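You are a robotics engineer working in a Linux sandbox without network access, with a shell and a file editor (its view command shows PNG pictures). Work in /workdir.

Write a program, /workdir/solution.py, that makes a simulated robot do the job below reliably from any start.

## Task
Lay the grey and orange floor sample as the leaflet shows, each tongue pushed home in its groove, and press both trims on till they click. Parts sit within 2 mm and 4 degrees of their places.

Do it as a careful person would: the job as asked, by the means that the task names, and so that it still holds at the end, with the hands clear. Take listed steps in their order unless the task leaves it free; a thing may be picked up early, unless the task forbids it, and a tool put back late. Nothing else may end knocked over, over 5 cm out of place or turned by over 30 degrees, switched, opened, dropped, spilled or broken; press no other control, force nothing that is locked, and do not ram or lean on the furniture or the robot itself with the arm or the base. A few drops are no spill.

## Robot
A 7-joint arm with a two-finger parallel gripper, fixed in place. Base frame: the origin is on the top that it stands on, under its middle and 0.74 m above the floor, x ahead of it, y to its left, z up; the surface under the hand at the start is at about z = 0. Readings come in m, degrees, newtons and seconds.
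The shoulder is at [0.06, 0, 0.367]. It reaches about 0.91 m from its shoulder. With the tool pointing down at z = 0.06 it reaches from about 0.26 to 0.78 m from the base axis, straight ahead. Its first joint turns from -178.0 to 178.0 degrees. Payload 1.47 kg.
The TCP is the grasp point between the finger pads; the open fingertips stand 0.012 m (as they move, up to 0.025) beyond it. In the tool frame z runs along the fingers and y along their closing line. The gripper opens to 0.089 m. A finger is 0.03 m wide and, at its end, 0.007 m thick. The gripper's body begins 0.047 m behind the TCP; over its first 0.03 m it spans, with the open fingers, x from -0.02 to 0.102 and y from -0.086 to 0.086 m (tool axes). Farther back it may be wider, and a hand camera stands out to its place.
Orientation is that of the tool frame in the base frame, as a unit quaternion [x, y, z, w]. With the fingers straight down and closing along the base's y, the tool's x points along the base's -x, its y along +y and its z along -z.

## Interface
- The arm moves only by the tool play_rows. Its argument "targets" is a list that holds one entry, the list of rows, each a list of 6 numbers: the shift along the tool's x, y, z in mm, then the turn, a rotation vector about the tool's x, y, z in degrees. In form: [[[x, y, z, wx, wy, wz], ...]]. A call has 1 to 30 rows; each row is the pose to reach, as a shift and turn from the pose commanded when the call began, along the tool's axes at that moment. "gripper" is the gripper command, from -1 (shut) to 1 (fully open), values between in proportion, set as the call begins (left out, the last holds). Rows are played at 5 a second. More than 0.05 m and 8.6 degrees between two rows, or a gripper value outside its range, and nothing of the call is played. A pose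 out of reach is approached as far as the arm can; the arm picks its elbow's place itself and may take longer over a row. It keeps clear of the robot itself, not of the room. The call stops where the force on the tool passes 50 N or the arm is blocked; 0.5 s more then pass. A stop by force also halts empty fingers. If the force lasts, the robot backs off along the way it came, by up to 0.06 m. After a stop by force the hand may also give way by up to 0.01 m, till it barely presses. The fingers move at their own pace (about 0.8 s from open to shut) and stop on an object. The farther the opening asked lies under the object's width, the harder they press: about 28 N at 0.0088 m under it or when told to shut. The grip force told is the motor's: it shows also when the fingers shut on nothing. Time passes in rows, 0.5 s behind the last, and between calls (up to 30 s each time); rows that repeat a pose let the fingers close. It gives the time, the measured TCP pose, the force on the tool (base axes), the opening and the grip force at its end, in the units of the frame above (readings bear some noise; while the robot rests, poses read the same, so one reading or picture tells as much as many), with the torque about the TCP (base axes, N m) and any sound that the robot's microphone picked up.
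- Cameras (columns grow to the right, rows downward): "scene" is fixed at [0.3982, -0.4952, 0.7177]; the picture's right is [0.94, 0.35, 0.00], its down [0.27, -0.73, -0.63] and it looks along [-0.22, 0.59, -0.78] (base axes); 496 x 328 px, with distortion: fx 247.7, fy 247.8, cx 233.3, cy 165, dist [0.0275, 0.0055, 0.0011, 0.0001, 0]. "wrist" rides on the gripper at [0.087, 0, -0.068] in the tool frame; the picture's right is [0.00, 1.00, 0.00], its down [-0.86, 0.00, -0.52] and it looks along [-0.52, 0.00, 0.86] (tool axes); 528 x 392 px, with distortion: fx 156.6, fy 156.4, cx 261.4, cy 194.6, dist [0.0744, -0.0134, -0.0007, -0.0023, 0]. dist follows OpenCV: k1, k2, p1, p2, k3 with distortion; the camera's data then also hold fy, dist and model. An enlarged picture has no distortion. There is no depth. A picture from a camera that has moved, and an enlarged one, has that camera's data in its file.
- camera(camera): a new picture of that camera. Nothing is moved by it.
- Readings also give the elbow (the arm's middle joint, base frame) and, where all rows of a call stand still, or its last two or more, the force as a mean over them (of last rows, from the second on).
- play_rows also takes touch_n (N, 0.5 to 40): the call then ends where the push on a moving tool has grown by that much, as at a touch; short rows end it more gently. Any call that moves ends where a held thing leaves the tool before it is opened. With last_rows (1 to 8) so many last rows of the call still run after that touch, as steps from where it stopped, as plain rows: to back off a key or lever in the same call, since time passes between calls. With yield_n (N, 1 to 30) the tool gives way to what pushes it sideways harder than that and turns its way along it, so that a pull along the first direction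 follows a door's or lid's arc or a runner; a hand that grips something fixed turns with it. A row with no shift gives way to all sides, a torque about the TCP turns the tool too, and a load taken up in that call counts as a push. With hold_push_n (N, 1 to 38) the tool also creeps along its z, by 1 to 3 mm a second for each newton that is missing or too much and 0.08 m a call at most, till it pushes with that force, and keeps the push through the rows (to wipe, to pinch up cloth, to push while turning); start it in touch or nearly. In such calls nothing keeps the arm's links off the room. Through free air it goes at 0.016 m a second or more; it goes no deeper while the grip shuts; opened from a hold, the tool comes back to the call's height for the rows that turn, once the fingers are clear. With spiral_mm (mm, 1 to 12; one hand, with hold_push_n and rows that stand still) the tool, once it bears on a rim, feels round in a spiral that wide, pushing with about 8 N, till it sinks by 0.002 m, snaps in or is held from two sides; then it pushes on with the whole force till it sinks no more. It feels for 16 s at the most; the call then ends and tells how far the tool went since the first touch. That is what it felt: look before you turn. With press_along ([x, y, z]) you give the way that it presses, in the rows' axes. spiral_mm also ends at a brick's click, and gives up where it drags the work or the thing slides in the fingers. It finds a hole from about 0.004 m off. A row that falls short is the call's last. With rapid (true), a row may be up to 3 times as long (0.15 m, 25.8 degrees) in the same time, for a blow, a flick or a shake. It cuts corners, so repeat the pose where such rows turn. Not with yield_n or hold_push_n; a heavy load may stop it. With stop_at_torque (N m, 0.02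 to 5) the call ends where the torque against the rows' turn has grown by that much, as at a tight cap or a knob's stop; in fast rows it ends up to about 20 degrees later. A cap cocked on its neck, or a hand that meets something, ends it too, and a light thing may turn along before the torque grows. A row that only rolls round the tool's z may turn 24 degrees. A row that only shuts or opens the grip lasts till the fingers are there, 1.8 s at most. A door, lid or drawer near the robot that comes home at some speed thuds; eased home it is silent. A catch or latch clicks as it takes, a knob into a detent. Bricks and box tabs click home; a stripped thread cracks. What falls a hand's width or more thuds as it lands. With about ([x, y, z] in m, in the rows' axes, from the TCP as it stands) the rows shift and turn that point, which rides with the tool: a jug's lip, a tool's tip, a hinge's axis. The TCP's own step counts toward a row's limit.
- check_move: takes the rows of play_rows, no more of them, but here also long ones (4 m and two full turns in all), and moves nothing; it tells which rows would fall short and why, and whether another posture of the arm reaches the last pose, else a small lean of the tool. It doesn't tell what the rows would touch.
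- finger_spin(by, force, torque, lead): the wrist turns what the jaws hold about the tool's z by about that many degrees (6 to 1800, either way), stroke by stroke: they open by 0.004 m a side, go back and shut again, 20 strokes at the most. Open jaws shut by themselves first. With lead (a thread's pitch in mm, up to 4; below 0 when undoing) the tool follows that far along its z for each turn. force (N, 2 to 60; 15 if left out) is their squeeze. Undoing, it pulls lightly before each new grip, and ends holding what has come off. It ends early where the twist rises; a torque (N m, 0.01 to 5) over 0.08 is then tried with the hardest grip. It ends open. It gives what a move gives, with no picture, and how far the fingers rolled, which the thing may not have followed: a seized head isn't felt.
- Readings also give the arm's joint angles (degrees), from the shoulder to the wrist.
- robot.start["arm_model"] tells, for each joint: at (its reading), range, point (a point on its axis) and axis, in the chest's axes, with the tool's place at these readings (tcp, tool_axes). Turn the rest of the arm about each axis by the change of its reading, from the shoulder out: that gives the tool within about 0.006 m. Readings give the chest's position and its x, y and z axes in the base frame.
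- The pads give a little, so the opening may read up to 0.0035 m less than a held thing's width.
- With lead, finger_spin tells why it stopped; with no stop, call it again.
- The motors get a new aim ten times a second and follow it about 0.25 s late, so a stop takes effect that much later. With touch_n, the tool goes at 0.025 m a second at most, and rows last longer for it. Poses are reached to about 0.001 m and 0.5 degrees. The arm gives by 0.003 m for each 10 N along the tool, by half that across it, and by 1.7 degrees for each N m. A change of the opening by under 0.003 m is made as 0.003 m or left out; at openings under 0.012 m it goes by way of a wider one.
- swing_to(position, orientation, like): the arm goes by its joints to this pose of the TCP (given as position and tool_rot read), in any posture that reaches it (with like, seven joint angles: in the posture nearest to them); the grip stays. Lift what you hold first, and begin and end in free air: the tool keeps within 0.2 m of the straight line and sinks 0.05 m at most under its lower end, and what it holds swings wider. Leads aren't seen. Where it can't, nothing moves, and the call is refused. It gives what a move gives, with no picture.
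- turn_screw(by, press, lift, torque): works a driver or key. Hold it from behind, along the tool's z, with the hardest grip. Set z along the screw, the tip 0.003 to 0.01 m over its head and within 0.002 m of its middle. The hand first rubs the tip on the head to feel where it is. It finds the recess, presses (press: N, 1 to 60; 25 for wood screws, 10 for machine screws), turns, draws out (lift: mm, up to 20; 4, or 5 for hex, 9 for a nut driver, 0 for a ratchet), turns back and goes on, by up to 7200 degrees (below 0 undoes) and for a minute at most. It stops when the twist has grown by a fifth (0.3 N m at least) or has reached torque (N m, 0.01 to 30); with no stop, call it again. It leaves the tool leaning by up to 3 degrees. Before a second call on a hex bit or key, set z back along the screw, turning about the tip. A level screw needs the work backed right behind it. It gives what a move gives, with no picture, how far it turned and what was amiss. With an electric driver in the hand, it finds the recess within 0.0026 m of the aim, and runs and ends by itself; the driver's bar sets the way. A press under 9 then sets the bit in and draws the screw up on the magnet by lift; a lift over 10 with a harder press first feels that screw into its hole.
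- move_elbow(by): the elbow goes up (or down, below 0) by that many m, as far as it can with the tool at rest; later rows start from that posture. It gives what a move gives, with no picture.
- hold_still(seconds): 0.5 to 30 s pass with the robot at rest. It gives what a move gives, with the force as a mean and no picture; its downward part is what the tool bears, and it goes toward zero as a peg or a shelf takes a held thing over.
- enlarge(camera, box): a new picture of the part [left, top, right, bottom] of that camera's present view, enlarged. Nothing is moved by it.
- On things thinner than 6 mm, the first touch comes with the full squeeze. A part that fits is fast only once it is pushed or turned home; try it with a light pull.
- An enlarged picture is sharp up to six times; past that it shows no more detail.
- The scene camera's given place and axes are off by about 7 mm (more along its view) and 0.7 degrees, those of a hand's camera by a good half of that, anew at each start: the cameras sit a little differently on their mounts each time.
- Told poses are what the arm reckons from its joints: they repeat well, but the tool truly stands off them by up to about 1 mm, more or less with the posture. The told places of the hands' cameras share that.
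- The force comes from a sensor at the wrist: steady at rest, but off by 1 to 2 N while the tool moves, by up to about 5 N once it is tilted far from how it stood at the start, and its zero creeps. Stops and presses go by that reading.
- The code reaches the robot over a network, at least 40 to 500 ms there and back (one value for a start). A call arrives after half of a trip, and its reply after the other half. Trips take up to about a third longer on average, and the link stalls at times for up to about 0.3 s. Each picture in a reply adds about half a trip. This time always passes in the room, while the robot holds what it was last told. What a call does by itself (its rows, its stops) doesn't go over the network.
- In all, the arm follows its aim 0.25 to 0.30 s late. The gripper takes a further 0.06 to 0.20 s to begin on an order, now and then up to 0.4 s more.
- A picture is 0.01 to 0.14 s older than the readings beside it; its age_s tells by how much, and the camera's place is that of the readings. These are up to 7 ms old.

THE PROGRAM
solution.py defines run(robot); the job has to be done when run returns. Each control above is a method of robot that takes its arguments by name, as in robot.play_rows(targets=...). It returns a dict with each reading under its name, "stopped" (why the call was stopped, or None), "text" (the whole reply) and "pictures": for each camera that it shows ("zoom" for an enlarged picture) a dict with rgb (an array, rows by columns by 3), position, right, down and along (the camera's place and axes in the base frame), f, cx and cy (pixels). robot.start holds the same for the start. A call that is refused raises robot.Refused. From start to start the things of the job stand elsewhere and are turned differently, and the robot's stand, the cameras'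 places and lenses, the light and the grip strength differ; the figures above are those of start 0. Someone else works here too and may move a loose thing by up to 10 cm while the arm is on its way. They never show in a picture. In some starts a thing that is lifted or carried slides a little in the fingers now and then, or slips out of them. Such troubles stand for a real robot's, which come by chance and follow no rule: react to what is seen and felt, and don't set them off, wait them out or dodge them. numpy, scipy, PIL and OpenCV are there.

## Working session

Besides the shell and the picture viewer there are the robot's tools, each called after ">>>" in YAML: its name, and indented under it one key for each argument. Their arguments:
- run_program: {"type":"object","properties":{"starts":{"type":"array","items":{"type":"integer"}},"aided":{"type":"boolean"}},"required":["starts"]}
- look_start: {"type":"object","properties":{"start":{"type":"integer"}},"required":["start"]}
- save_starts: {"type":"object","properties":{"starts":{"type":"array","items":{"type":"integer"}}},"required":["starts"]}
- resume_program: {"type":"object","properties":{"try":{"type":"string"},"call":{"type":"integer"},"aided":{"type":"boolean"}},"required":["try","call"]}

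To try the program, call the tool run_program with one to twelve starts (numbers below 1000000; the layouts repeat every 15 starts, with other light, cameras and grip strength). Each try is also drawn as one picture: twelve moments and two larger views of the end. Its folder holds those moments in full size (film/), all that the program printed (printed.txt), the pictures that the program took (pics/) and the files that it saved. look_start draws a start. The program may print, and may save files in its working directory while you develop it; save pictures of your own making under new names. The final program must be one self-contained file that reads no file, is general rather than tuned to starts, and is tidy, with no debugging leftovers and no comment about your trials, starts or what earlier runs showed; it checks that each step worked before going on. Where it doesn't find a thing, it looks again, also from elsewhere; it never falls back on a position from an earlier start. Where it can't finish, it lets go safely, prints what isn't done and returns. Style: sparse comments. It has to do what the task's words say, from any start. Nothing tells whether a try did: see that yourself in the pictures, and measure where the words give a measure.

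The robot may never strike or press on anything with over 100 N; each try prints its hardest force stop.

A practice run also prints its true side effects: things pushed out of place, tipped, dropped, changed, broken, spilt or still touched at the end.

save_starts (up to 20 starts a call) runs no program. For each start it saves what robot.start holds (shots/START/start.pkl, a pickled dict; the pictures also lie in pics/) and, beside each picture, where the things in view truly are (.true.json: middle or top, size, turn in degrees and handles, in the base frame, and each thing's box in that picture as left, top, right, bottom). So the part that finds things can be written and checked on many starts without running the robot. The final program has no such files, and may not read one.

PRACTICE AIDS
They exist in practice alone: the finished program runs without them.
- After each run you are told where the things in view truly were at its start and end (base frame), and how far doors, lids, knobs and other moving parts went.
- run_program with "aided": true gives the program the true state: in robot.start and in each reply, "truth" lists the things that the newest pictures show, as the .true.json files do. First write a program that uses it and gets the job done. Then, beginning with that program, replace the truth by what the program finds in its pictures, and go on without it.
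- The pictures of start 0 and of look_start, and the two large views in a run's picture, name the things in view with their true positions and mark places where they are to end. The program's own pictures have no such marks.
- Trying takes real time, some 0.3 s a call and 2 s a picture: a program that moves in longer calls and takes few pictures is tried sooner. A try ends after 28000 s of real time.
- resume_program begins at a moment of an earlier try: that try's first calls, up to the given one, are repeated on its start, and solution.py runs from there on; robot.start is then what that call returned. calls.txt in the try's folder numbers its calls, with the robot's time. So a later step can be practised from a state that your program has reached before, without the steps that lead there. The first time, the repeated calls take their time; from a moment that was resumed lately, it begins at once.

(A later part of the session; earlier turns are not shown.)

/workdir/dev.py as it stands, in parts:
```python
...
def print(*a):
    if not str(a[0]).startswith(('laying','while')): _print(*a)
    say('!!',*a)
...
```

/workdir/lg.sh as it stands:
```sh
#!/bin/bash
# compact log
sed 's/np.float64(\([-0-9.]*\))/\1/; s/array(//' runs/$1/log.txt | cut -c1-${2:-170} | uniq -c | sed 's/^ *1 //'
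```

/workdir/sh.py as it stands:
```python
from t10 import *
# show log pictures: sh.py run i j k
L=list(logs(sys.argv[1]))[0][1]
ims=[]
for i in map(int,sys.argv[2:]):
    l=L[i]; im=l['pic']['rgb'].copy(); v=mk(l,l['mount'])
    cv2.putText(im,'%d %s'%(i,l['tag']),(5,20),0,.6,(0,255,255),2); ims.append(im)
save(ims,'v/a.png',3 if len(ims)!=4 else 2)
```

```bash
cd /workdir && ./lg.sh 021_start14 130 | grep -v "board #\|push \|held\|lower" | head -100
```

```text
survey #6 [ 319.54 -257.59] 87.8 leaflet [ 346.14 -598.86] 178.8
calib #12 [-1.18  3.31  4.98 -0.62  0.12 -0.31] [ 326.49 -251.17] 88.15
  scan #13 ['o0.74', 'o0.73', 'o0.73', 'o0.69', 'o0.66', 'l0.41']
0 examine #14 orange ([  99.55, -236.49,   18.  ]), -180, 0.0)
  pick #16 [-80.52   0.24   0.07  -9.31   0.24   0.08   0.  ] op 57.5 shift [ 0.41  0.74 -0.33  0.04] [-47.   5. -24. 172.  31.   
  inspect #20 [-0.31 -0.59  0.    0.13]
1 examine #21 orange ([  -0.36, -237.36,   18.  ]), -90, 0.0)
  pick #23 [-103.83    0.24    0.07  -76.05   -0.11    0.23   -0.  ] op 57.5 shift [-0.48  0.42 -0.26  0.08] [-117.    4.    9.  1
    unwind [-57.  -1.  12. 108.   0.  73.  -0.]
  inspect #27 [ 0.27 -0.38  0.   -0.26]
  scan #28 ['l0.72', 's0.71', 'g0.59', 'g0.57', 'g0.53', 'g0.49', 'o0.73', 'o0.69', 'o0.66', 'l0.41']
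2 examine #29 grey ([ 701.63, -305.73,   18.  ]), 12, 0.0)
  pick #31 [-22.78   0.68   0.07 -55.59   0.68  10.1    0.06] op 57.5 shift [-0.6   0.15 -0.18  0.01] [-17.  64. -10.  64.   2.  4
   DROP grey [ -4. -40.  81.]
!! laying the grey block: injected drop
  scan #32 ['g0.83', 'o0.72', 'l0.72', 's0.71', 'g0.57', 'g0.53', 'g0.49', 'o0.73', 'o0.66', 'l0.41']
2 examine #35 grey ([ 396.79, -271.73,   34.  ]), 65, 0.0)
  pick #37 [-39.1    0.43   0.07  14.15   0.15  -0.39  -0.  ] op 57.5 shift [-0.   -0.31  0.02  0.05] [-61.  26.  19. 135. -21.  2
   DROP grey [33. 17. 81.]
!! laying the grey block: injected drop
  scan #38 ['g0.82', 'o0.77', 'o0.74', 'l0.72', 's0.71', 'g0.57', 'g0.53', 'g0.49', 'o0.73', 'l0.41']
2 examine #41 grey ([ 336.41, -233.78,   34.  ]), 75, 0.0)
  pick #43 [-40.36   0.36   0.07 -64.6   -0.07   0.09  -0.  ] op 57.5 shift [ 0.15  0.04 -0.14 -0.03] [-48.  16.   6. 150.  -8.  1
  inspect #47 [ 0.04  0.54  0.   -0.01]
3 examine #48 grey ([ 684.22, -223.88,   18.  ]), 179, 0.0)
  pick #50 [-20.05   0.67   0.07  18.91   0.23   0.11   0.  ] op 57.2 shift [-0.17  0.83 -0.39 -0.04] [-34.  60.  21.  71. -22.  5
  inspect #56 [-0.05  0.45  0.    0.08]
4 examine #57 orange ([  99.45, -329.79,   18.  ]), 90, 0.0)
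  pick #59 [-83.54   0.34   0.07  -6.46  -0.08  -0.41   0.  ] op 57.5 shift [-0.5   0.28  0.   -0.02] [-73.  14.  -9. 156.  10.  1
   DROP orange [-79. 145.  83.]
!! laying the orange block: injected drop
  scan #60 ['o0.77', 'o0.75', 'g0.72', 'o0.72', 'g0.66', 'g0.44', 'l0.72', 's0.71', 'g0.53', 'g0.49']
4 examine #61 orange ([ 145.6 , -329.09,   18.  ]), 90, 0.0)
  pick #63 [-76.11   0.34   0.07 -12.68   0.65   0.01   0.  ] op 58.1 shift [2.72 0.23 0.47 0.35] [-53.  15. -18. 154.  24.  13.  
   DROP orange [-60.  83.  83.]
!! laying the orange block: injected drop
  scan #64 ['o0.77', 'o0.75', 'g0.54', 'o0.38', 'g0.72', 'g0.66', 'l0.72', 's0.71', 'g0.53', 'g0.49']
4 examine #65 orange ([  94.37, -422.58,   18.  ]), 90, 0.0)
  pick #67 [-85.51   0.43   0.07  86.09  -0.23  -0.12   0.  ] op 57.5 shift [-1.08 -0.24 -0.22  0.05] [-85.  23.  -0. 138.  -0.  1
    feel push_home 7.2 z 50.5 [-0.1  0.  -0.1] 
  inspect #71 [ 0.29  0.38  0.   -0.06]
  inspect #73 [ 0.92  0.49  0.   -0.1 ]
5 examine #74 orange ([   0.27, -444.21,   18.  ]), 60, 0.0)
  pick #76 [-95.7    0.41   0.07 -24.19  -0.2    9.96  -0.02] op 57.5 shift [ 0.38  0.17 -0.21 -0.03] [-63.  28. -27. 138.  39.  1
   DROP orange [-141.  139.   84.]
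!! laying the orange block: injected drop
  scan #77 ['o0.73', 'o0.69', 'o0.41', 'g0.35', 'g0.54', 'o0.38', 'g0.72', 'g0.66', 'l0.72', 's0.71', 'g0.53', 'g0.49']
5 examine #80 orange ([ 175.37, -323.55,   22.26]), 90, 17.2)
  pick #82 [-59.9    0.38   0.08  60.19   0.39 -17.13  -0.06] op 57.5 shift [-0.71  0.44 -0.15  0.16] [-33.  18. -30. 147. -14.  2
   DROP orange [-24.  84.  88.]
!! laying the orange block: injected drop
  scan #83 ['o0.74', 'g0.45', 'o0.43', 'g0.40', 'g0.36', 'o0.34', 'o0.38', 'g0.66', 'l0.72', 's0.71', 'g0.53', 'g0.49']
5 examine #86 orange ([ 137.98, -408.25,   22.9 ]), 66, 8.5)
  pick #88 [-78.17   0.34   0.08 -36.36   8.04  15.14   1.07] op 57.5 shift [ 0.05  0.27 -0.25 -0.16] [-74.  21.   4. 150.  41. -1
  inspect #92 [-0.12  0.59  0.    0.07]
6 examine #93 grey None
  scan #94 ['g0.71', 'g0.64', 'g0.54', 'g0.38', 'o0.43', 'o0.34', 'o0.38', 'l0.72', 's0.71', 'g0.53', 'g0.49']
6 examine #95 grey None
  scan #96 ['g0.65', 'g0.48', 'g0.38', 'o0.43', 'o0.34', 'o0.38', 'l0.72', 's0.71', 'g0.53', 'g0.49']
6 examine #97 grey None
6 examine #100 grey ([ 235.16, -209.3 ,   34.  ]), 88, 0.0)
    feel pick 9.5 z 52.8 [-0.7 -0.9  1.4] 
!! laying the grey block: a finger came down on something
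  scan #103 ['g0.51', 'g0.38', 'o0.43', 'o0.34', 'o0.38', 'l0.72', 's0.71', 'g0.53', 'g0.49']
6 examine #104 grey None
  scan #105 ['g0.62', 'g0.46', 'g0.37', 'o0.43', 'o0.34', 'o0.38', 'l0.72', 's0.71', 'g0.53', 'g0.49']
6 examine #108 grey None
  scan #109 ['g0.68', 'g0.49', 'g0.38', 'o0.43', 'o0.34', 'o0.38', 'l0.72', 's0.71', 'g0.53', 'g0.49']
6 examine #110 grey None
6 examine #111 grey None
6 examine #112 grey ([ 583.13, -316.05,   18.  ]), 179, 0.0)
  pick #114 [-31.08   0.61   0.07  30.28  -0.23  -0.23   0.  ] op 57.2 shift [-0.11  0.49 -0.63  0.01] [-31.  48.  -0.  90.  -0.  
    feel push_home 4.5 z 50.6 [ 0.  -0.1  0. ] 
  inspect #118 [-0.11  0.55  0.   -0.03]
7 examine #119 grey ([ 583.75, -222.59,   18.  ]), 179, 0.0)
  pick #121 [-23.06   0.57   0.07  22.26  -0.    -0.23   0.  ] op 50.5 shift [-0.52  0.57 -0.65 -0.04] [-20.  42.  -3. 103.   4.  
  scan #122 ['g0.55', 'g0.42', 'g0.38', 'o0.43', 'o0.34', 'o0.38', 'l0.72', 's0.71']
7 examine #123 grey ([ 583.61, -222.34,   18.  ]), -179, 0.0)
  pick #125 [-23.1    0.57   0.07  23.33   0.11   0.     0.  ] op 57.5 shift [-0.24  0.41 -0.36 -0.1 ] [-17.  42.  -6. 103.   7.  
    feel push_home 10.4 z 50.7 [-0.1 -0.2 -0.3] 
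  inspect #129 [2.17 0.4  0.   0.  ]
    feel push_home 5.6 z 50.5 [-0.4 -0.4  0.1] 
    feel push_home 5.0 z 50.7 [-0.2 -0.6  0. ] 
  inspect #131 [ 0.27 -0.33  0.    0.1 ]
  inspect #133 [2.6  0.09 0.   0.02]
  inspect #135 [-0.7   0.17  0.   -0.03]
8 examine #136 orange None
8 examine #137 orange None
8 examine #138 orange None
  scan #139 ['g0.42', 'g0.38', 'l0.72', 's0.71']
  scan #140 ['l0.76', 's0.76', 'g0.42', 'g0.38']
  scan #141 ['o0.44', 'o0.37', 'l0.76', 's0.76', 'g0.42', 'g0.38']
8 examine #142 orange None
8 examine #143 orange None
  scan #144 ['l0.76', 's0.76', 'g0.42', 'g0.38']
  scan #145 ['l0.75', 's0.75', 'o0.48', 'g0.42', 'g0.38']
8 examine #146 orange None
  scan #147 ['o0.46', 'o0.34', 'l0.75', 's0.75', 'g0.42', 'g0.38']
  scan #148 ['o0.46', 'o0.34', 'l0.75', 's0.75', 'g0.42', 'g0.38']
  scan #149 ['o0.46', 'o0.34', 'l0.75', 's0.75', 'g0.42', 'g0.38']
```

```bash
cd /workdir && python sh.py 021_start12 42 43 45 48 56 60 125 127 135 && cp v/a.png v/b.png && python sh.py 021_start14 93 95 100 104 136 137 138 142 146; python - <<'E'
import cv2
for f in 'ab': print(cv2.imread(f'/workdir/v/{f}.png').shape)
E
```

```text
(1179, 1584, 3)
(1179, 1584, 3)
```

View /workdir/v/b.png

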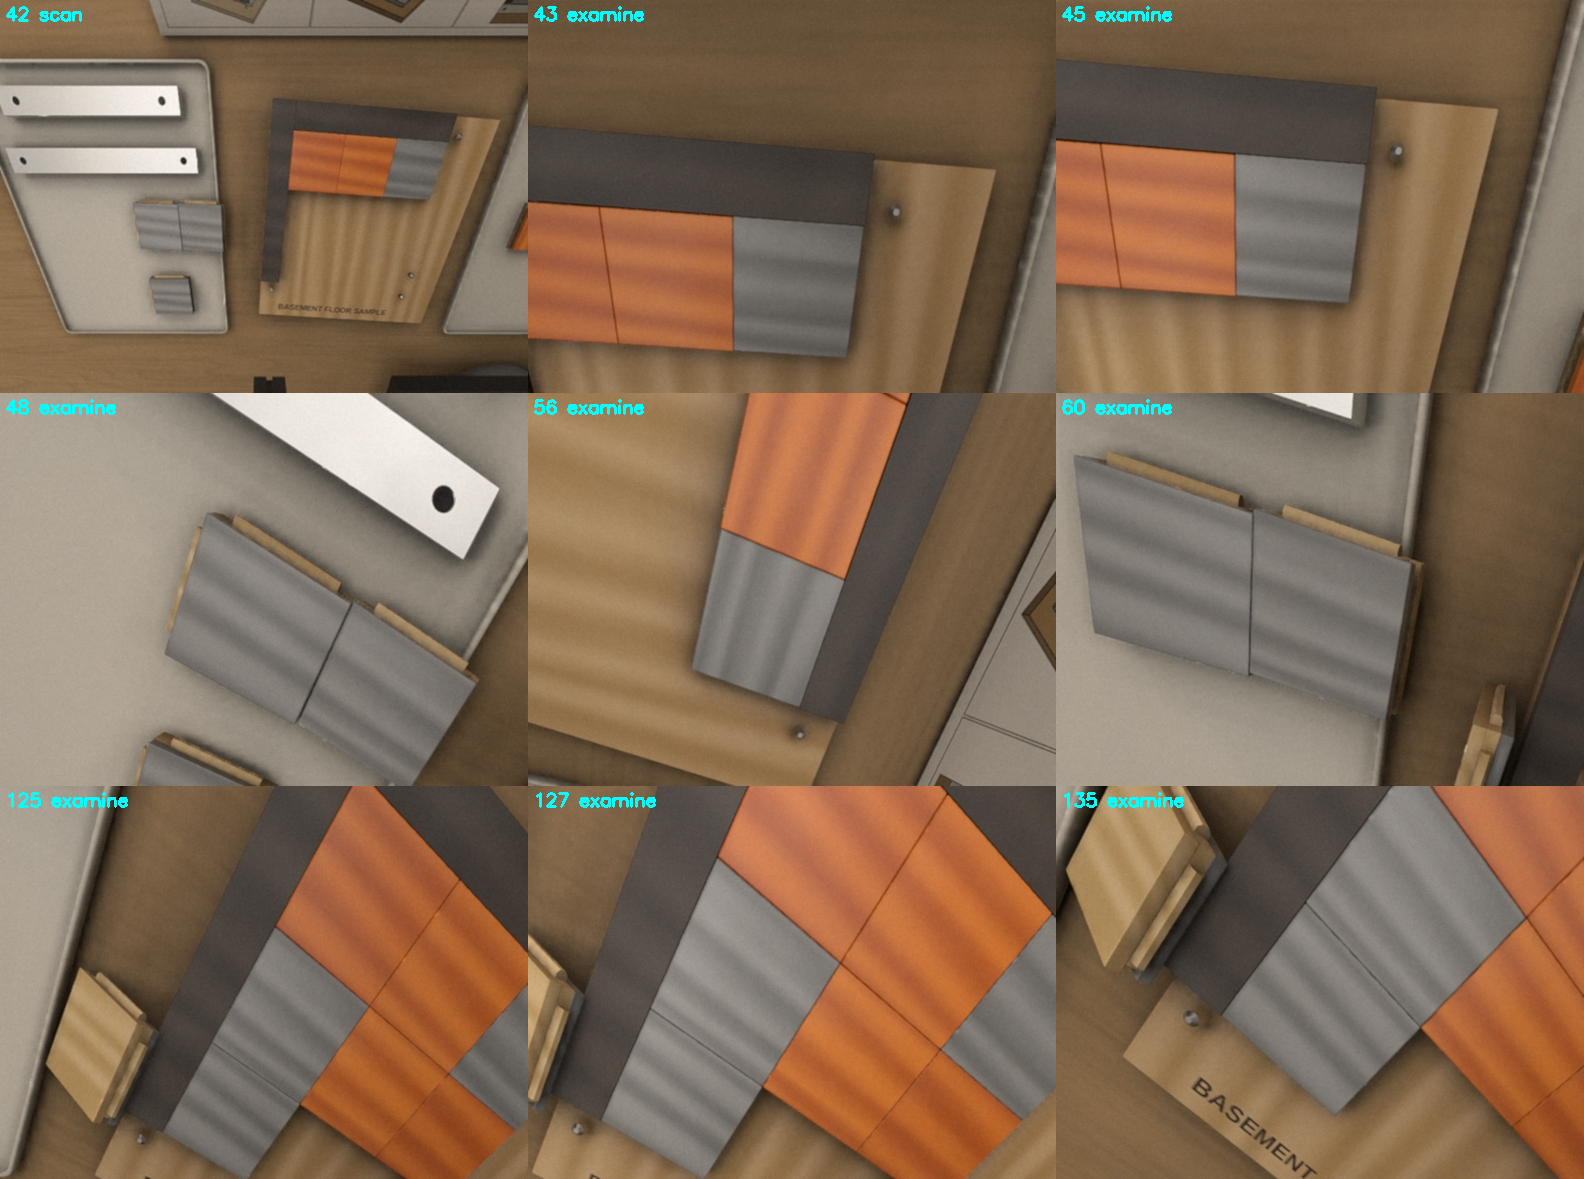

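View /workdir/v/a.png

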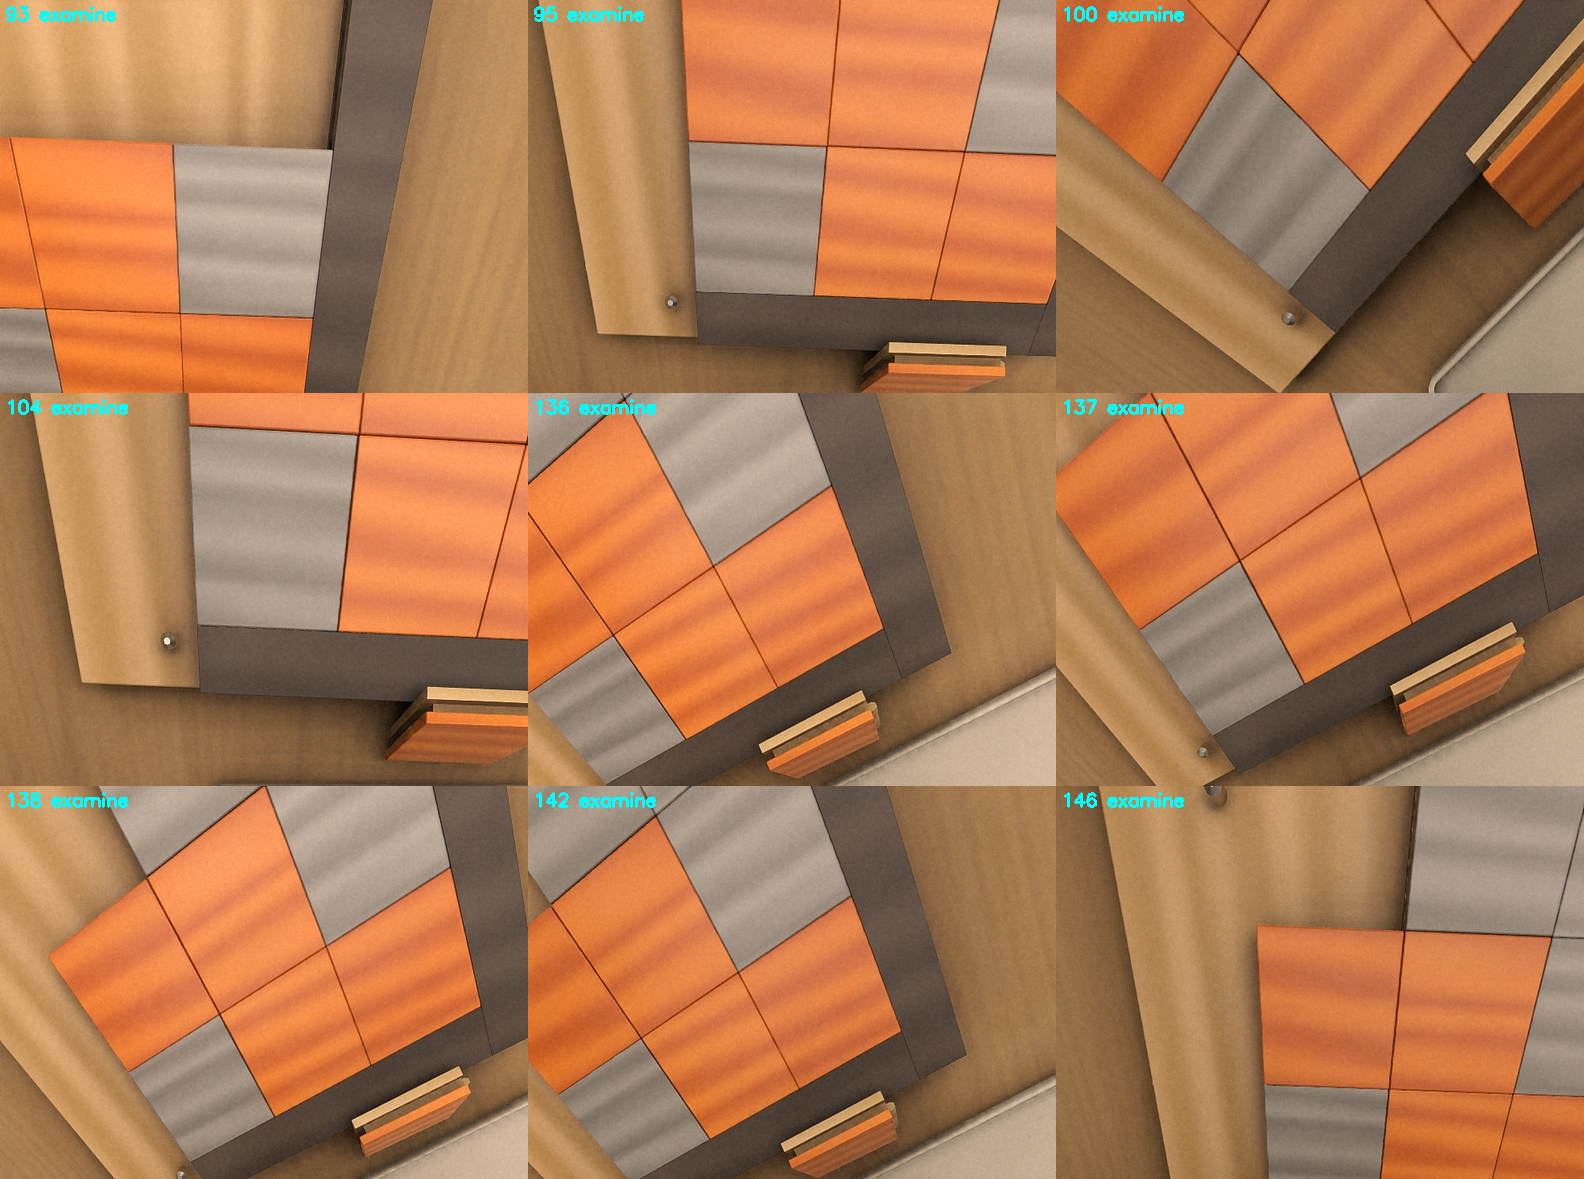

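```bash
cd /workdir && grep -n -B6 -A8 "!! " runs/015_start1/log.txt runs/018_start1/log.txt | cut -c1-220 | head -90; grep -l "left the\|leaves\|slipp" runs/*/log.txt runs/*/printed.txt runs/*/calls.txt 2>/dev/null; ls runs/021_start8
```

```text
runs/015_start1/log.txt-5-    nofollow pick [  48.31    0.41    0.05 -128.72   -0.    -25.      0.  ]
runs/015_start1/log.txt-6-    nofollow pick [  48.31    0.41    0.05 -128.72   -0.    -25.      0.  ]
runs/015_start1/log.txt-7-    nofollow pick [  48.31    0.41    0.05 -128.72   -0.    -25.      0.  ]
runs/015_start1/log.txt-8-    nofollow pick [  51.25    0.43    0.05 -131.67   -0.    -18.      0.  ]
runs/015_start1/log.txt-9-    nofollow pick [  51.25    0.43    0.05 -131.67   -0.    -18.      0.  ]
runs/015_start1/log.txt-10-    nofollow pick [  51.25    0.43    0.05 -131.67   -0.    -18.      0.  ]
runs/015_start1/log.txt:11:!! laying the orange block: no grip is in reach
runs/015_start1/log.txt-12-0 examine #15 orange ([187.65, 100.37,  18.  ]), -90, 0.0)
runs/015_start1/log.txt-13-  pick #17 [ 26.04   0.23   0.07 -26.39   0.06 -18.06  -0.01] op 57.6 shift [ 0.59 -0.24 -0.72 -0.09] [ 48.  -3. -15. 175.  23.  24.  11.] 
runs/015_start1/log.txt-14-  held #18 [-0.68  0.    0.72  0.03  0.21 -0.03] op 57.6
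runs/015_start1/log.txt-15-  board #19 True [ 0.02 -0.02 -0.56 -0.08] 0.45
runs/015_start1/log.txt-16-  lower 19.7 True [-0.4  0.1  0.8] [  0.53 -40.55 -18.01]
runs/015_start1/log.txt-17-    feel push_home True 2.2 z 51.3 [ 0.2 -1.   0.1]
runs/015_start1/log.txt-18-    feel push_home True 3.2 z 51.3 [-0.7 -0.1 -0.1]
runs/015_start1/log.txt-19-    feel push_home True 2.5 z 51.3 [ 0.  -0.7  0.1]
runs/015_start1/log.txt-20-  board #20 True [-0.6  -0.01  0.47  0.06] 0.51
runs/015_start1/log.txt-21-  inspect #21 [ 0.5  -0.5   0.    0.17]
runs/015_start1/log.txt-22-1 examine #22 orange ([280.34, 100.12,  18.  ]), -180, 0.0)
runs/015_start1/log.txt-23-  pick #24 [ 23.7    0.24   0.07 -23.59   0.11   0.11   0.  ] op 57.6 shift [-0.29  0.15 -0.35  0.07] [ 59.   5. -26. 172.  29.   4.   4.] 
runs/015_start1/log.txt:24:!! laying the orange block: stopped in row 6: the held thing left the tool; the commanded pose is now the measured one
runs/015_start1/log.txt-25-  scan #25 ['o0.75', 'o0.73', 'o0.73', 'o0.60', 'g0.41', 'g0.36', 'g0.46']
runs/015_start1/log.txt-26-1 examine #26 orange ([348.59,   4.9 ,  18.  ]), -149, 0.0)
runs/015_start1/log.txt-27-  pick #28 [ 0.48  0.29  0.07 30.26  0.38  0.34  0.  ] op 57.6 shift [-0.25 -0.03 -0.69 -0.05] [ 120.  -17. -133.  160.  -55.   15.   10.] 
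runs/015_start1/log.txt-28-  held #29 [ 0.57 -0.4  -1.07  0.16  1.11 -0.25] op 57.6
runs/015_start1/log.txt-29-  board #30 True [ 1.08 -0.48 -0.37  0.08] 0.47
runs/015_start1/log.txt-30-  lower 19.2 True [ 0.  -0.3  0.6] [ 0.44 46.92  1.1 ]
runs/015_start1/log.txt-31-    feel push_home True 19.6 z 50.9 [ 0.1 -0.1 -0.2]
runs/015_start1/log.txt-32-    feel push_home True 2.3 z 51.4 [ 0.2 -0.6  0.2]
runs/015_start1/log.txt-33-    feel push_home True 7.2 z 58.4 [-0.1 -0.4  0.3]
runs/015_start1/log.txt:34:!! laying the orange block: the fingers came down on something
runs/015_start1/log.txt-35-  scan #31 ['o0.58', 'o0.56', 'g0.45', 'g0.44', 'o0.42', 'o0.73', 'o0.60', 'g0.46']
runs/015_start1/log.txt-36-1 examine #32 orange ([333.26, 417.34,  34.  ]), 100, 0.0)
runs/015_start1/log.txt-37-    nofollow pick [  53.33    0.44    0.04 -133.69    0.      0.     -0.  ]
runs/015_start1/log.txt-38-    feel pick True 10.1 z 53.2 [-0.4 -0.2  0.7]
runs/015_start1/log.txt:39:!! laying the orange block: a finger came down on something
runs/015_start1/log.txt-40-  scan #35 ['o0.69', 'g0.65', 'g0.60', 'o0.55', 'o0.53', 'o0.49', 'g0.41', 'g0.35', 'o0.73', 'o0.60', 'g0.46']
runs/015_start1/log.txt-41-1 examine #36 orange ([333.04, 416.94,  37.7 ]), 100, 0.0)
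runs/015_start1/log.txt:42:!! laying the orange block: the part is no longer where it was
runs/015_start1/log.txt-43-  scan #39 ['o0.68', 'o0.53', 'o0.52', 'g0.51', 'o0.48', 'o0.43', 'g0.41', 'g0.38', 'g0.34', 'g0.65', 'o0.60', 'g0.46']
runs/015_start1/log.txt-44-1 examine #40 orange None
runs/015_start1/log.txt-45-  scan #41 ['o0.69', 'o0.53', 'g0.53', 'o0.51', 'g0.50', 'o0.47', 'o0.43', 'g0.42', 'g0.35', 'g0.34', 'o0.60', 'g0.46']
runs/015_start1/log.txt-46-1 examine #42 orange ([332.72, 417.01,  37.34]), 100, 0.0)
runs/015_start1/log.txt:47:!! laying the orange block: the part is no longer where it was
runs/015_start1/log.txt-48-  scan #45 ['o0.67', 'o0.53', 'g0.53', 'g0.52', 'o0.50', 'o0.49', 'o0.43', 'g0.39', 'g0.36', 'g0.34', 'g0.34', 'o0.60', 'g0.46']
runs/015_start1/log.txt-49-1 examine #46 orange ([332.83, 416.8 ,  37.16]), 100, 0.0)
runs/015_start1/log.txt:50:!! laying the orange block: the part is no longer where it was
runs/015_start1/log.txt-51-  scan #49 ['g0.65', 'o0.53', 'o0.52', 'g0.40', 'o0.67', 'g0.52', 'o0.49', 'o0.43', 'g0.36', 'g0.34', 'g0.34', 'o0.60', 'g0.46']
runs/015_start1/log.txt-52-1 examine #50 orange ([332.89, 417.03,  37.57]), 100, 0.0)
runs/015_start1/log.txt:53:!! laying the orange block: the part is no longer where it was
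runs/015_start1/log.txt-54-  scan #53 ['o0.68', 'o0.60', 'g0.54', 'o0.54', 'o0.50', 'g0.49', 'o0.46', 'g0.38', 'g0.37', 'g0.34', 'g0.34', 'o0.60', 'g0.46']
runs/015_start1/log.txt-55-1 examine #54 orange None
runs/015_start1/log.txt-56-  scan #55 ['o0.68', 'o0.53', 'g0.53', 'o0.50', 'g0.49', 'o0.48', 'o0.42', 'g0.38', 'g0.37', 'g0.34', 'g0.34', 'o0.60', 'g0.46']
runs/015_start1/log.txt-57-1 examine #56 orange ([333.09, 417.34,  34.  ]), 100, 0.0)
runs/015_start1/log.txt-58-    feel pick True 9.9 z 53.2 [-0.1 -0.4  0.7]
runs/015_start1/log.txt:59:!! laying the orange block: a finger came down on something
runs/015_start1/log.txt-60-  scan #59 ['o0.68', 'o0.54', 'g0.53', 'g0.50', 'o0.50', 'o0.49', 'g0.40', 'g0.37', 'g0.34', 'o0.42', 'g0.34', 'o0.60', 'g0.46']
runs/015_start1/log.txt-61-1 examine #60 orange ([333.04, 417.01,  37.02]), 100, 0.0)
runs/015_start1/log.txt-62-    feel pick True 9.6 z 53.2 [0.1 0.2 0.3]
runs/015_start1/log.txt:63:!! laying the orange block: a finger came down on something
runs/015_start1/log.txt:64:!! Stopped: laying the orange block failed 9 times. Not done: orange block, grey block, grey block, orange block, orange block, grey block, grey block, orange block, short trim, long trim.
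--
runs/018_start1/log.txt-177-  board #84 True [ 0.14 -0.01 -0.11  0.08] 0.61
runs/018_start1/log.txt-178-  inspect #85 [-0.05 -1.14  0.   -0.12]
runs/018_start1/log.txt-179-    feel press_home 5.4 z 59.6 [-0.4  0.   0.8] stopped in row 6: the force on the tool changed by as much as was asked; the commanded pos
runs/018_start1/log.txt-180-    heard snap z 58.4 [-1.1 -0.8  1.8]
runs/018_start1/log.txt-181-10 examine #86 long (array([350.37, 630.44,  18.  ]), 90, 0.0)
runs/018_start1/log.txt-182-  pick #88 [65.36  0.69  0.08 24.64 -0.08 -0.24  0.  ] op 24.0 shift [-0.62 -0.48 -1.09 -0.03] [ 66.  64.  -2.  58.   2.  58. -26.] 
runs/018_start1/log.txt:183:!! laying the long trim: stopped in row 8: the held thing left the tool; the commanded pose is now the measured one
runs/018_start1/log.txt-184-  scan #89 ['l0.75']
runs/018_start1/log.txt-185-10 examine #92 long (array([278.79, 504.72,  38.5 ]), 98, 11.9)
runs/018_start1/log.txt-186-  pick #94 [ 69.53   0.6    0.1   28.2   -0.55 -12.33   0.06] op 24.0 shift [-0.57  0.26 -0.45 -0.01] [ 73.  41.  -5.  96.  -4.  54. -26.] 
runs/018_start1/log.txt-187-  held #95 [-0.81 -0.44 -0.26  0.05 -0.3  -0.11] op 24.0
runs/018_start1/log.txt-188-  board #96 True [ 0.33 -0.05  0.12  0.02] 0.44
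runs/018_start1/log.txt-189-  lower 26.7 False [ 0.1  0.1 -1. ] [ 0.37 31.35 -0.56]
runs/018_start1/log.txt-190-  board #97 True [-0.31 -0.11 -0.06 -0.08] 0.6
runs/018_start1/log.txt-191-  inspect #98 [-0.5  -1.07  0.    0.03]
runs/018_start1/log.txt-192-    feel press_home 5.3 z 59.6 [-0.3 -0.1  0.4] stopped in row 6: the force on the tool changed by as much as was asked; the commanded pos
runs/018_start1/log.txt-193-    heard snap z 58.2 [-0.4 -0.8  1.5]
runs/018_start1/log.txt-194-  board #99 True [ 0.02  0.05 -0.23 -0.01] 0.61
runs/018_start1/log.txt:195:!! The floor sample is laid and both trims have clicked on.
runs/015_start1/log.txt
runs/018_start1/log.txt
runs/021_start14/log.txt
runs/021_start8/log.txt
runs/015_start1/printed.txt
runs/018_start1/printed.txt
calls.txt
film
film.png
log.pkl
log.txt
pics
printed.txt
solution.py
```

```bash
cd /workdir && ./lg.sh 021_start8 150 | grep -v "board #\|push \|  scan" | head -130; head -5 runs/021_start8/calls.txt
```

```text
survey #5 [ 341.1  -241.64] 167.3 leaflet [ 334.22 -549.91] 179.2
calib #11 [-4.   -5.36 -4.1  -0.34  0.39 -0.04] [ 339.41 -246.26] 167.69
0 examine #13 orange ([ 100.23, -187.25,   18.  ]), 180, 0.0)
!! laying the orange block: the part is no longer where it was
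      2     nofollow hover  the arm would meet the robot's body; short b
    unwind [-38.   4. -92. 114.  -0.  69. -80.]
!! laying the orange block: the arm fell short of its goal
    unwind [-24.  -1. -25. 108.  -0.  73.   0.]
0 examine #17 orange ([ 119.54, -209.68,   18.  ]), 180, 0.0)
  pick #19 [-78.37   0.29   0.08 -12.22   0.07 -17.9   -0.01] op 57.6 shift [ 0.13  0.58 -0.69 -0.31] [-24.   8. -49. 163.  23.  31.  -4.] 
  held #20 [-0.78  0.01  0.58 -0.03  0.59 -0.11] op 57.6
  lower 20.3 True [ 0.1 -1.4 -0.1] [  0.49 -49.85 -17.53]
  inspect #23 [ 0.4  -0.59  0.   -0.1 ]
1 examine #24 orange ([  99.97, -280.43,   18.  ]), 90, 0.0)
  pick #26 [-82.17   0.29   0.07  -7.83  -0.24  -0.41   0.  ] op 57.6 shift [-0.63  0.58 -0.35 -0.03] [  31.  -18. -127.  160.  -58.   17.   50.] 
  held #27 [-0.62  0.08 -1.9  -0.6   0.57  0.61] op 57.6
  lower 20.3 True [-0.3 -0.7  1.4] [ 0.4  33.76  0.57]
  inspect #30 [ 0.23  0.31  0.   -0.22]
      6     nofollow hover  joint 7 at its end (1 is at the shoulder); s
2 examine #31 grey None
2 examine #33 grey ([ 660.6 , -260.55,   18.  ]), -169, 0.0)
  pick #35 [-23.34   0.66   0.07  34.12   0.03  -0.34  -0.  ] op 57.6 shift [-0.21 -0.03 -0.29 -0.01] [-25.  57.   3.  74.  -3.  49. -32.] 
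   DROP grey [-46.  51.  83.]
!! laying the grey block: injected drop
2 examine #39 grey ([ 400.94, -310.98,   48.  ]), 175, 0.0)
  pick #41 [-42.26   0.46   0.08 -53.26   0.02   0.32   0.  ] op 57.6 shift [ 0.04  0.38 -0.37 -0.07] [-44.  27.   2. 130.  -2.  24.  55.] 
  held #42 [ 0.56 -0.07 -0.39  0.06  1.09  0.25] op 57.6
  lower 19.7 True [0.1 0.  1.2] [  0.36 -48.85   1.22]
  inspect #45 [0.37 0.28 0.   0.03]
3 examine #46 grey ([ 686.99, -179.36,   18.  ]), 178, 0.0)
  pick #48 [-16.07   0.65   0.07  13.66   0.12   0.34   0.  ] op 57.6 shift [-0.2  -0.02 -0.48 -0.12] [-24.  56.  12.  76. -13.  48.  -7.] 
   DROP grey [-159.  -35.   82.]
!! laying the grey block: injected drop
3 examine #50 grey None
3 examine #52 grey None
3 examine #54 grey ([ 584.3 , -269.36,   18.  ]), 178, 0.0)
  pick #56 [-27.08   0.59   0.07  25.25  -0.24  -0.45   0.  ] op 57.6 shift [-0.19  0.01 -0.2  -0.12] [-30.  45.   3.  97.  -4.  39. -23.] 
  held #57 [ 0.14 -0.74 -0.01 -0.19  0.14 -0.1 ] op 57.6
  lower 20.2 True [ 0.1 -0.3  0.6] [ 0.42 24.52  0.13]
  inspect #60 [ 0.05  0.01  0.   -0.02]
4 examine #61 orange ([   8.81, -347.22,   18.  ]), 167, 0.0)
!! laying the orange block: stopped in row 6: the held thing left the tool; the commanded pose is now the measured one
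4 examine #66 orange ([   0.07, -187.59,   18.  ]), -90, 0.0)
  pick #68 [-104.18    0.24    0.07   14.27   -0.15  -10.38    0.01] op 57.6 shift [-0.39 -0.33 -0.31  0.06] [-116.   -1.    8.  175.  -10.   17.   -7
  held #69 [-0.82  0.01  0.57  0.    0.1   0.27] op 57.6
  lower 20.4 True [ 0.2 -0.3  0.4] [   0.34 -149.11  -10.  ]
      4     nofollow touch_pose  joint 7 at its end (1 is at the shoulder); s
  inspect #72 [ 0.58  0.24  0.   -0.11]
5 examine #73 orange ([   8.4 , -346.62,   18.  ]), 168, 0.0)
  pick #75 [-98.34   0.35   0.07  86.17  -0.1    0.13  -0.  ] op 57.6 shift [-0.49  0.11 -0.49  0.02] [-114.   16.   13.  152.  -15.   13.  -75.] 
   DROP orange [223. 148.  83.]
!! laying the orange block: injected drop
5 examine #77 orange ([  37.97, -344.95,   18.  ]), 174, 0.0)
  pick #79 [-93.44   0.35   0.07  87.48  -0.22   0.13  -0.  ] op 57.6 shift [-0.37 -0.21 -0.52 -0.01] [-113.   15.   16.  153.  -19.   12.  -73.] 
   DROP orange [165. 117.  83.]
!! laying the orange block: injected drop
5 examine #81 orange ([ 122.08, -314.9 ,   18.  ]), -173, 0.0)
  pick #83 [-78.7    0.32   0.07  -6.36   0.09  -0.24  -0.  ] op 57.6 shift [ 0.58  1.26  0.73 -2.05] [-94.  13.  12. 158. -14.  11.  16.] 
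  held #84 [ 1.47 -0.47  2.34  0.18 -8.26 -0.09] op 57.6
  lower 22.5 True [ 0.  -1.3  0. ] [  0.35 -50.16  -8.08]
    feel push_home 26.9 z 50.6 [ 0.1 -0.4  0.3] 
  inspect #87 [ 0.38 -0.28  0.    0.05]
6 examine #88 grey None
6 examine #92 grey None
6 examine #94 grey None
6 examine #95 grey None
6 examine #97 grey ([ 587.77, -173.8 ,   18.  ]), 176, 0.0)
  pick #99 [-18.41   0.56   0.07 -74.99   0.4   -0.09  -0.  ] op 57.6 shift [ 0.03  0.42 -0.31 -0.1 ] [-30.  40.  12. 107. -13.  34.  84.] 
   DROP grey [-152.  -81.   82.]
!! laying the grey block: injected drop
6 examine #101 grey None
6 examine #103 grey None
6 examine #104 grey None
6 examine #106 grey None
6 examine #108 grey None
6 examine #109 grey None
6 examine #110 grey ([ 542.04, -232.04,   18.  ]), 176, 0.0)
  pick #112 [-25.82   0.54   0.07 -67.66   0.25   0.07   0.  ] op 60.0 shift [0.45 0.36 0.08 0.01] [-15.  37. -11. 112.  12.  32.  59.] 
   DROP grey [-146.  -51.   84.]
!! laying the grey block: injected drop
6 examine #114 grey ([ 539.22, -230.41,   18.  ]), 176, 0.0)
  pick #116 [-25.91   0.53   0.07 -67.66   0.16  -0.01  -0.  ] op 59.7 shift [-0.15  0.66  0.16  0.08] [-11.  37. -15. 113.  17.  32.  56.] 
  held #117 [ 0.25  0.82 -1.4  -0.48  0.76  0.09] op 60.0
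!! laying the grey block: the board is not to be seen
    feel recover 35.2 z 57.5 [ 0.9 -0.9  1.6] 
    unwind [-21.  -1.  -4. 107.  -0.  74.   0.]
6 examine #129 grey ([ 550.91, -233.12,   30.01]), 175, 13.7)
  pick #131 [-24.41   0.61   0.08  19.17   2.37 -13.45  -0.28] op 57.6 shift [ 0.39  0.1  -0.03 -0.05] [-25.  45.   1.  93.  -4.  56. -17.] 
!! laying the grey block: the arm fell short of its goal
    feel recover 12.6 z 38.6 [ 0.2 -2.   2.3] 
6 examine #135 grey ([ 549.01, -233.32,   30.61]), 175, 13.6)
  pick #137 [-24.32   0.6    0.08  19.25   1.93 -13.54  -0.23] op 57.2 shift [-0.3   0.05 -0.2  -0.1 ] [-30.  45.   6.  93.  -9.  56. -14.] 
!! laying the grey block: the arm fell short of its goal
    feel recover 27.1 z 53.9 [ 0.8 -1.2  1.9] 
6 examine #141 grey ([ 559.77, -250.39,   35.43]), 170, 22.8)
  pick #143 [-31.96   0.64   0.08  17.88  17.4  -14.47  -2.23] op 54.0 shift [0.34 0.09 0.12 0.09] [-40.  53.  12.  79.   2.  68. -20.] 
  held #144 [-3.54 -0.06  1.28 -0.65  6.82  0.44] op 54.0
!! laying the grey block: the board is not to be seen
    feel recover 23.3 z 56.3 [ 0.5 -1.8  0.9] 
    unwind [-50.  -1.  17. 107.   0.  73.  -0.]
6 examine #156 grey ([ 557.45, -249.45,   35.76]), 169, 22.3)
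  pick #158 [-32.3    0.64   0.08  16.96  17.36 -13.62  -2.09] op 57.6 shift [ 0.66  0.32  0.18 -0.19] [-41.  52.  13.  82.   2.  66. -20.] 
  held #159 [-0.52  0.04 -1.55  0.38  1.6  -0.05] op 57.6
!! laying the grey block: the board is not to be seen
    feel recover 11.8 z 47.1 [ 0.8 -2.2  0.1] 
6 examine #171 grey ([ 558.26, -249.89,   35.2 ]), 169, 21.6)
  pick #173 [-30.81   0.68   0.09  14.77  16.4  -23.96  -3.51] op 57.6 shift [ 0.6   0.12  0.21 -0.36] [-41.  62.  17.  63.  -6.  84. -14.] 
  held #174 [-1.56  0.33 -2.51 -0.9   2.57 -1.91] op 57.6
!! laying the grey block: the board is not to be seen
    feel recover 21.6 z 59.9 [-0.3 -2.1 -0.4] 
6 examine #186 grey ([ 568.2 , -256.43,   25.53]), 167, 14.1)
!! laying the grey block: the grip missed
    unwind [-10.  -1. -11. 107.  -0.  73.  -0.]
!! Stopped: laying the grey block failed 9 times. Not done: grey block, grey block, orange block, short trim, long trim.
1 1.1 s play_rows
2 1.3 s enlarge
3 3.7 s enlarge
4 6.2 s check_move
5 8.3 s play_rows
```

```bash
cd /workdir && cat runs/021_start8/printed.txt | cut -c1-200; tail -42 runs/021_start8/calls.txt | tr '\n' ';'; ls runs/021_start8/film; ls runs/021_start8/pics | tail -3
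```

```text
Stopped: laying the grey block failed 9 times. Not done: grey block, grey block, orange block, short trim, long trim.
cpu 186
1091 1587.3 s play_rows;1092 1588.4 s play_rows;1093 1590.0 s play_rows;1094 1590.4 s check_move;1095 1595.2 s play_rows;1096 1597.8 s play_rows;1097 1598.9 s move_elbow;1098 1599.1 s enlarge;1099 1605.4 s check_move;1100 1610.2 s play_rows;1101 1611.5 s play_rows;1102 1612.5 s play_rows;1103 1613.8 s move_elbow;1104 1614.1 s enlarge;1105 1614.9 s check_move;1106 1617.9 s play_rows;1107 1619.0 s move_elbow;1108 1619.3 s enlarge;1109 1619.9 s check_move;1110 1621.7 s play_rows;1111 1622.7 s play_rows;1112 1623.8 s move_elbow;1113 1624.0 s enlarge;1114 1624.7 s enlarge;1115 1625.3 s check_move;1116 1629.4 s play_rows;1117 1629.7 s enlarge;1118 1631.0 s play_rows;1119 1633.8 s play_rows;1120 1639.5 s play_rows;1121 1640.7 s play_rows;1122 1642.5 s play_rows;1123 1643.9 s play_rows;1124 1645.3 s play_rows;1125 1646.2 s play_rows;1126 1647.6 s play_rows;1127 1648.6 s play_rows;1128 1650.0 s play_rows;1129 1651.0 s play_rows;1130 1652.0 s play_rows;1131 1652.9 s play_rows;1132 1655.5 s swing_to;00_0s.png
01_48s.png
02_100s.png
03_157s.png
04_248s.png
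05_387s.png
06_596s.png
07_735s.png
08_907s.png
09_1119s.png
10_1379s.png
11_1656s.png
982_zoom.png
987_zoom.json
987_zoom.png
```

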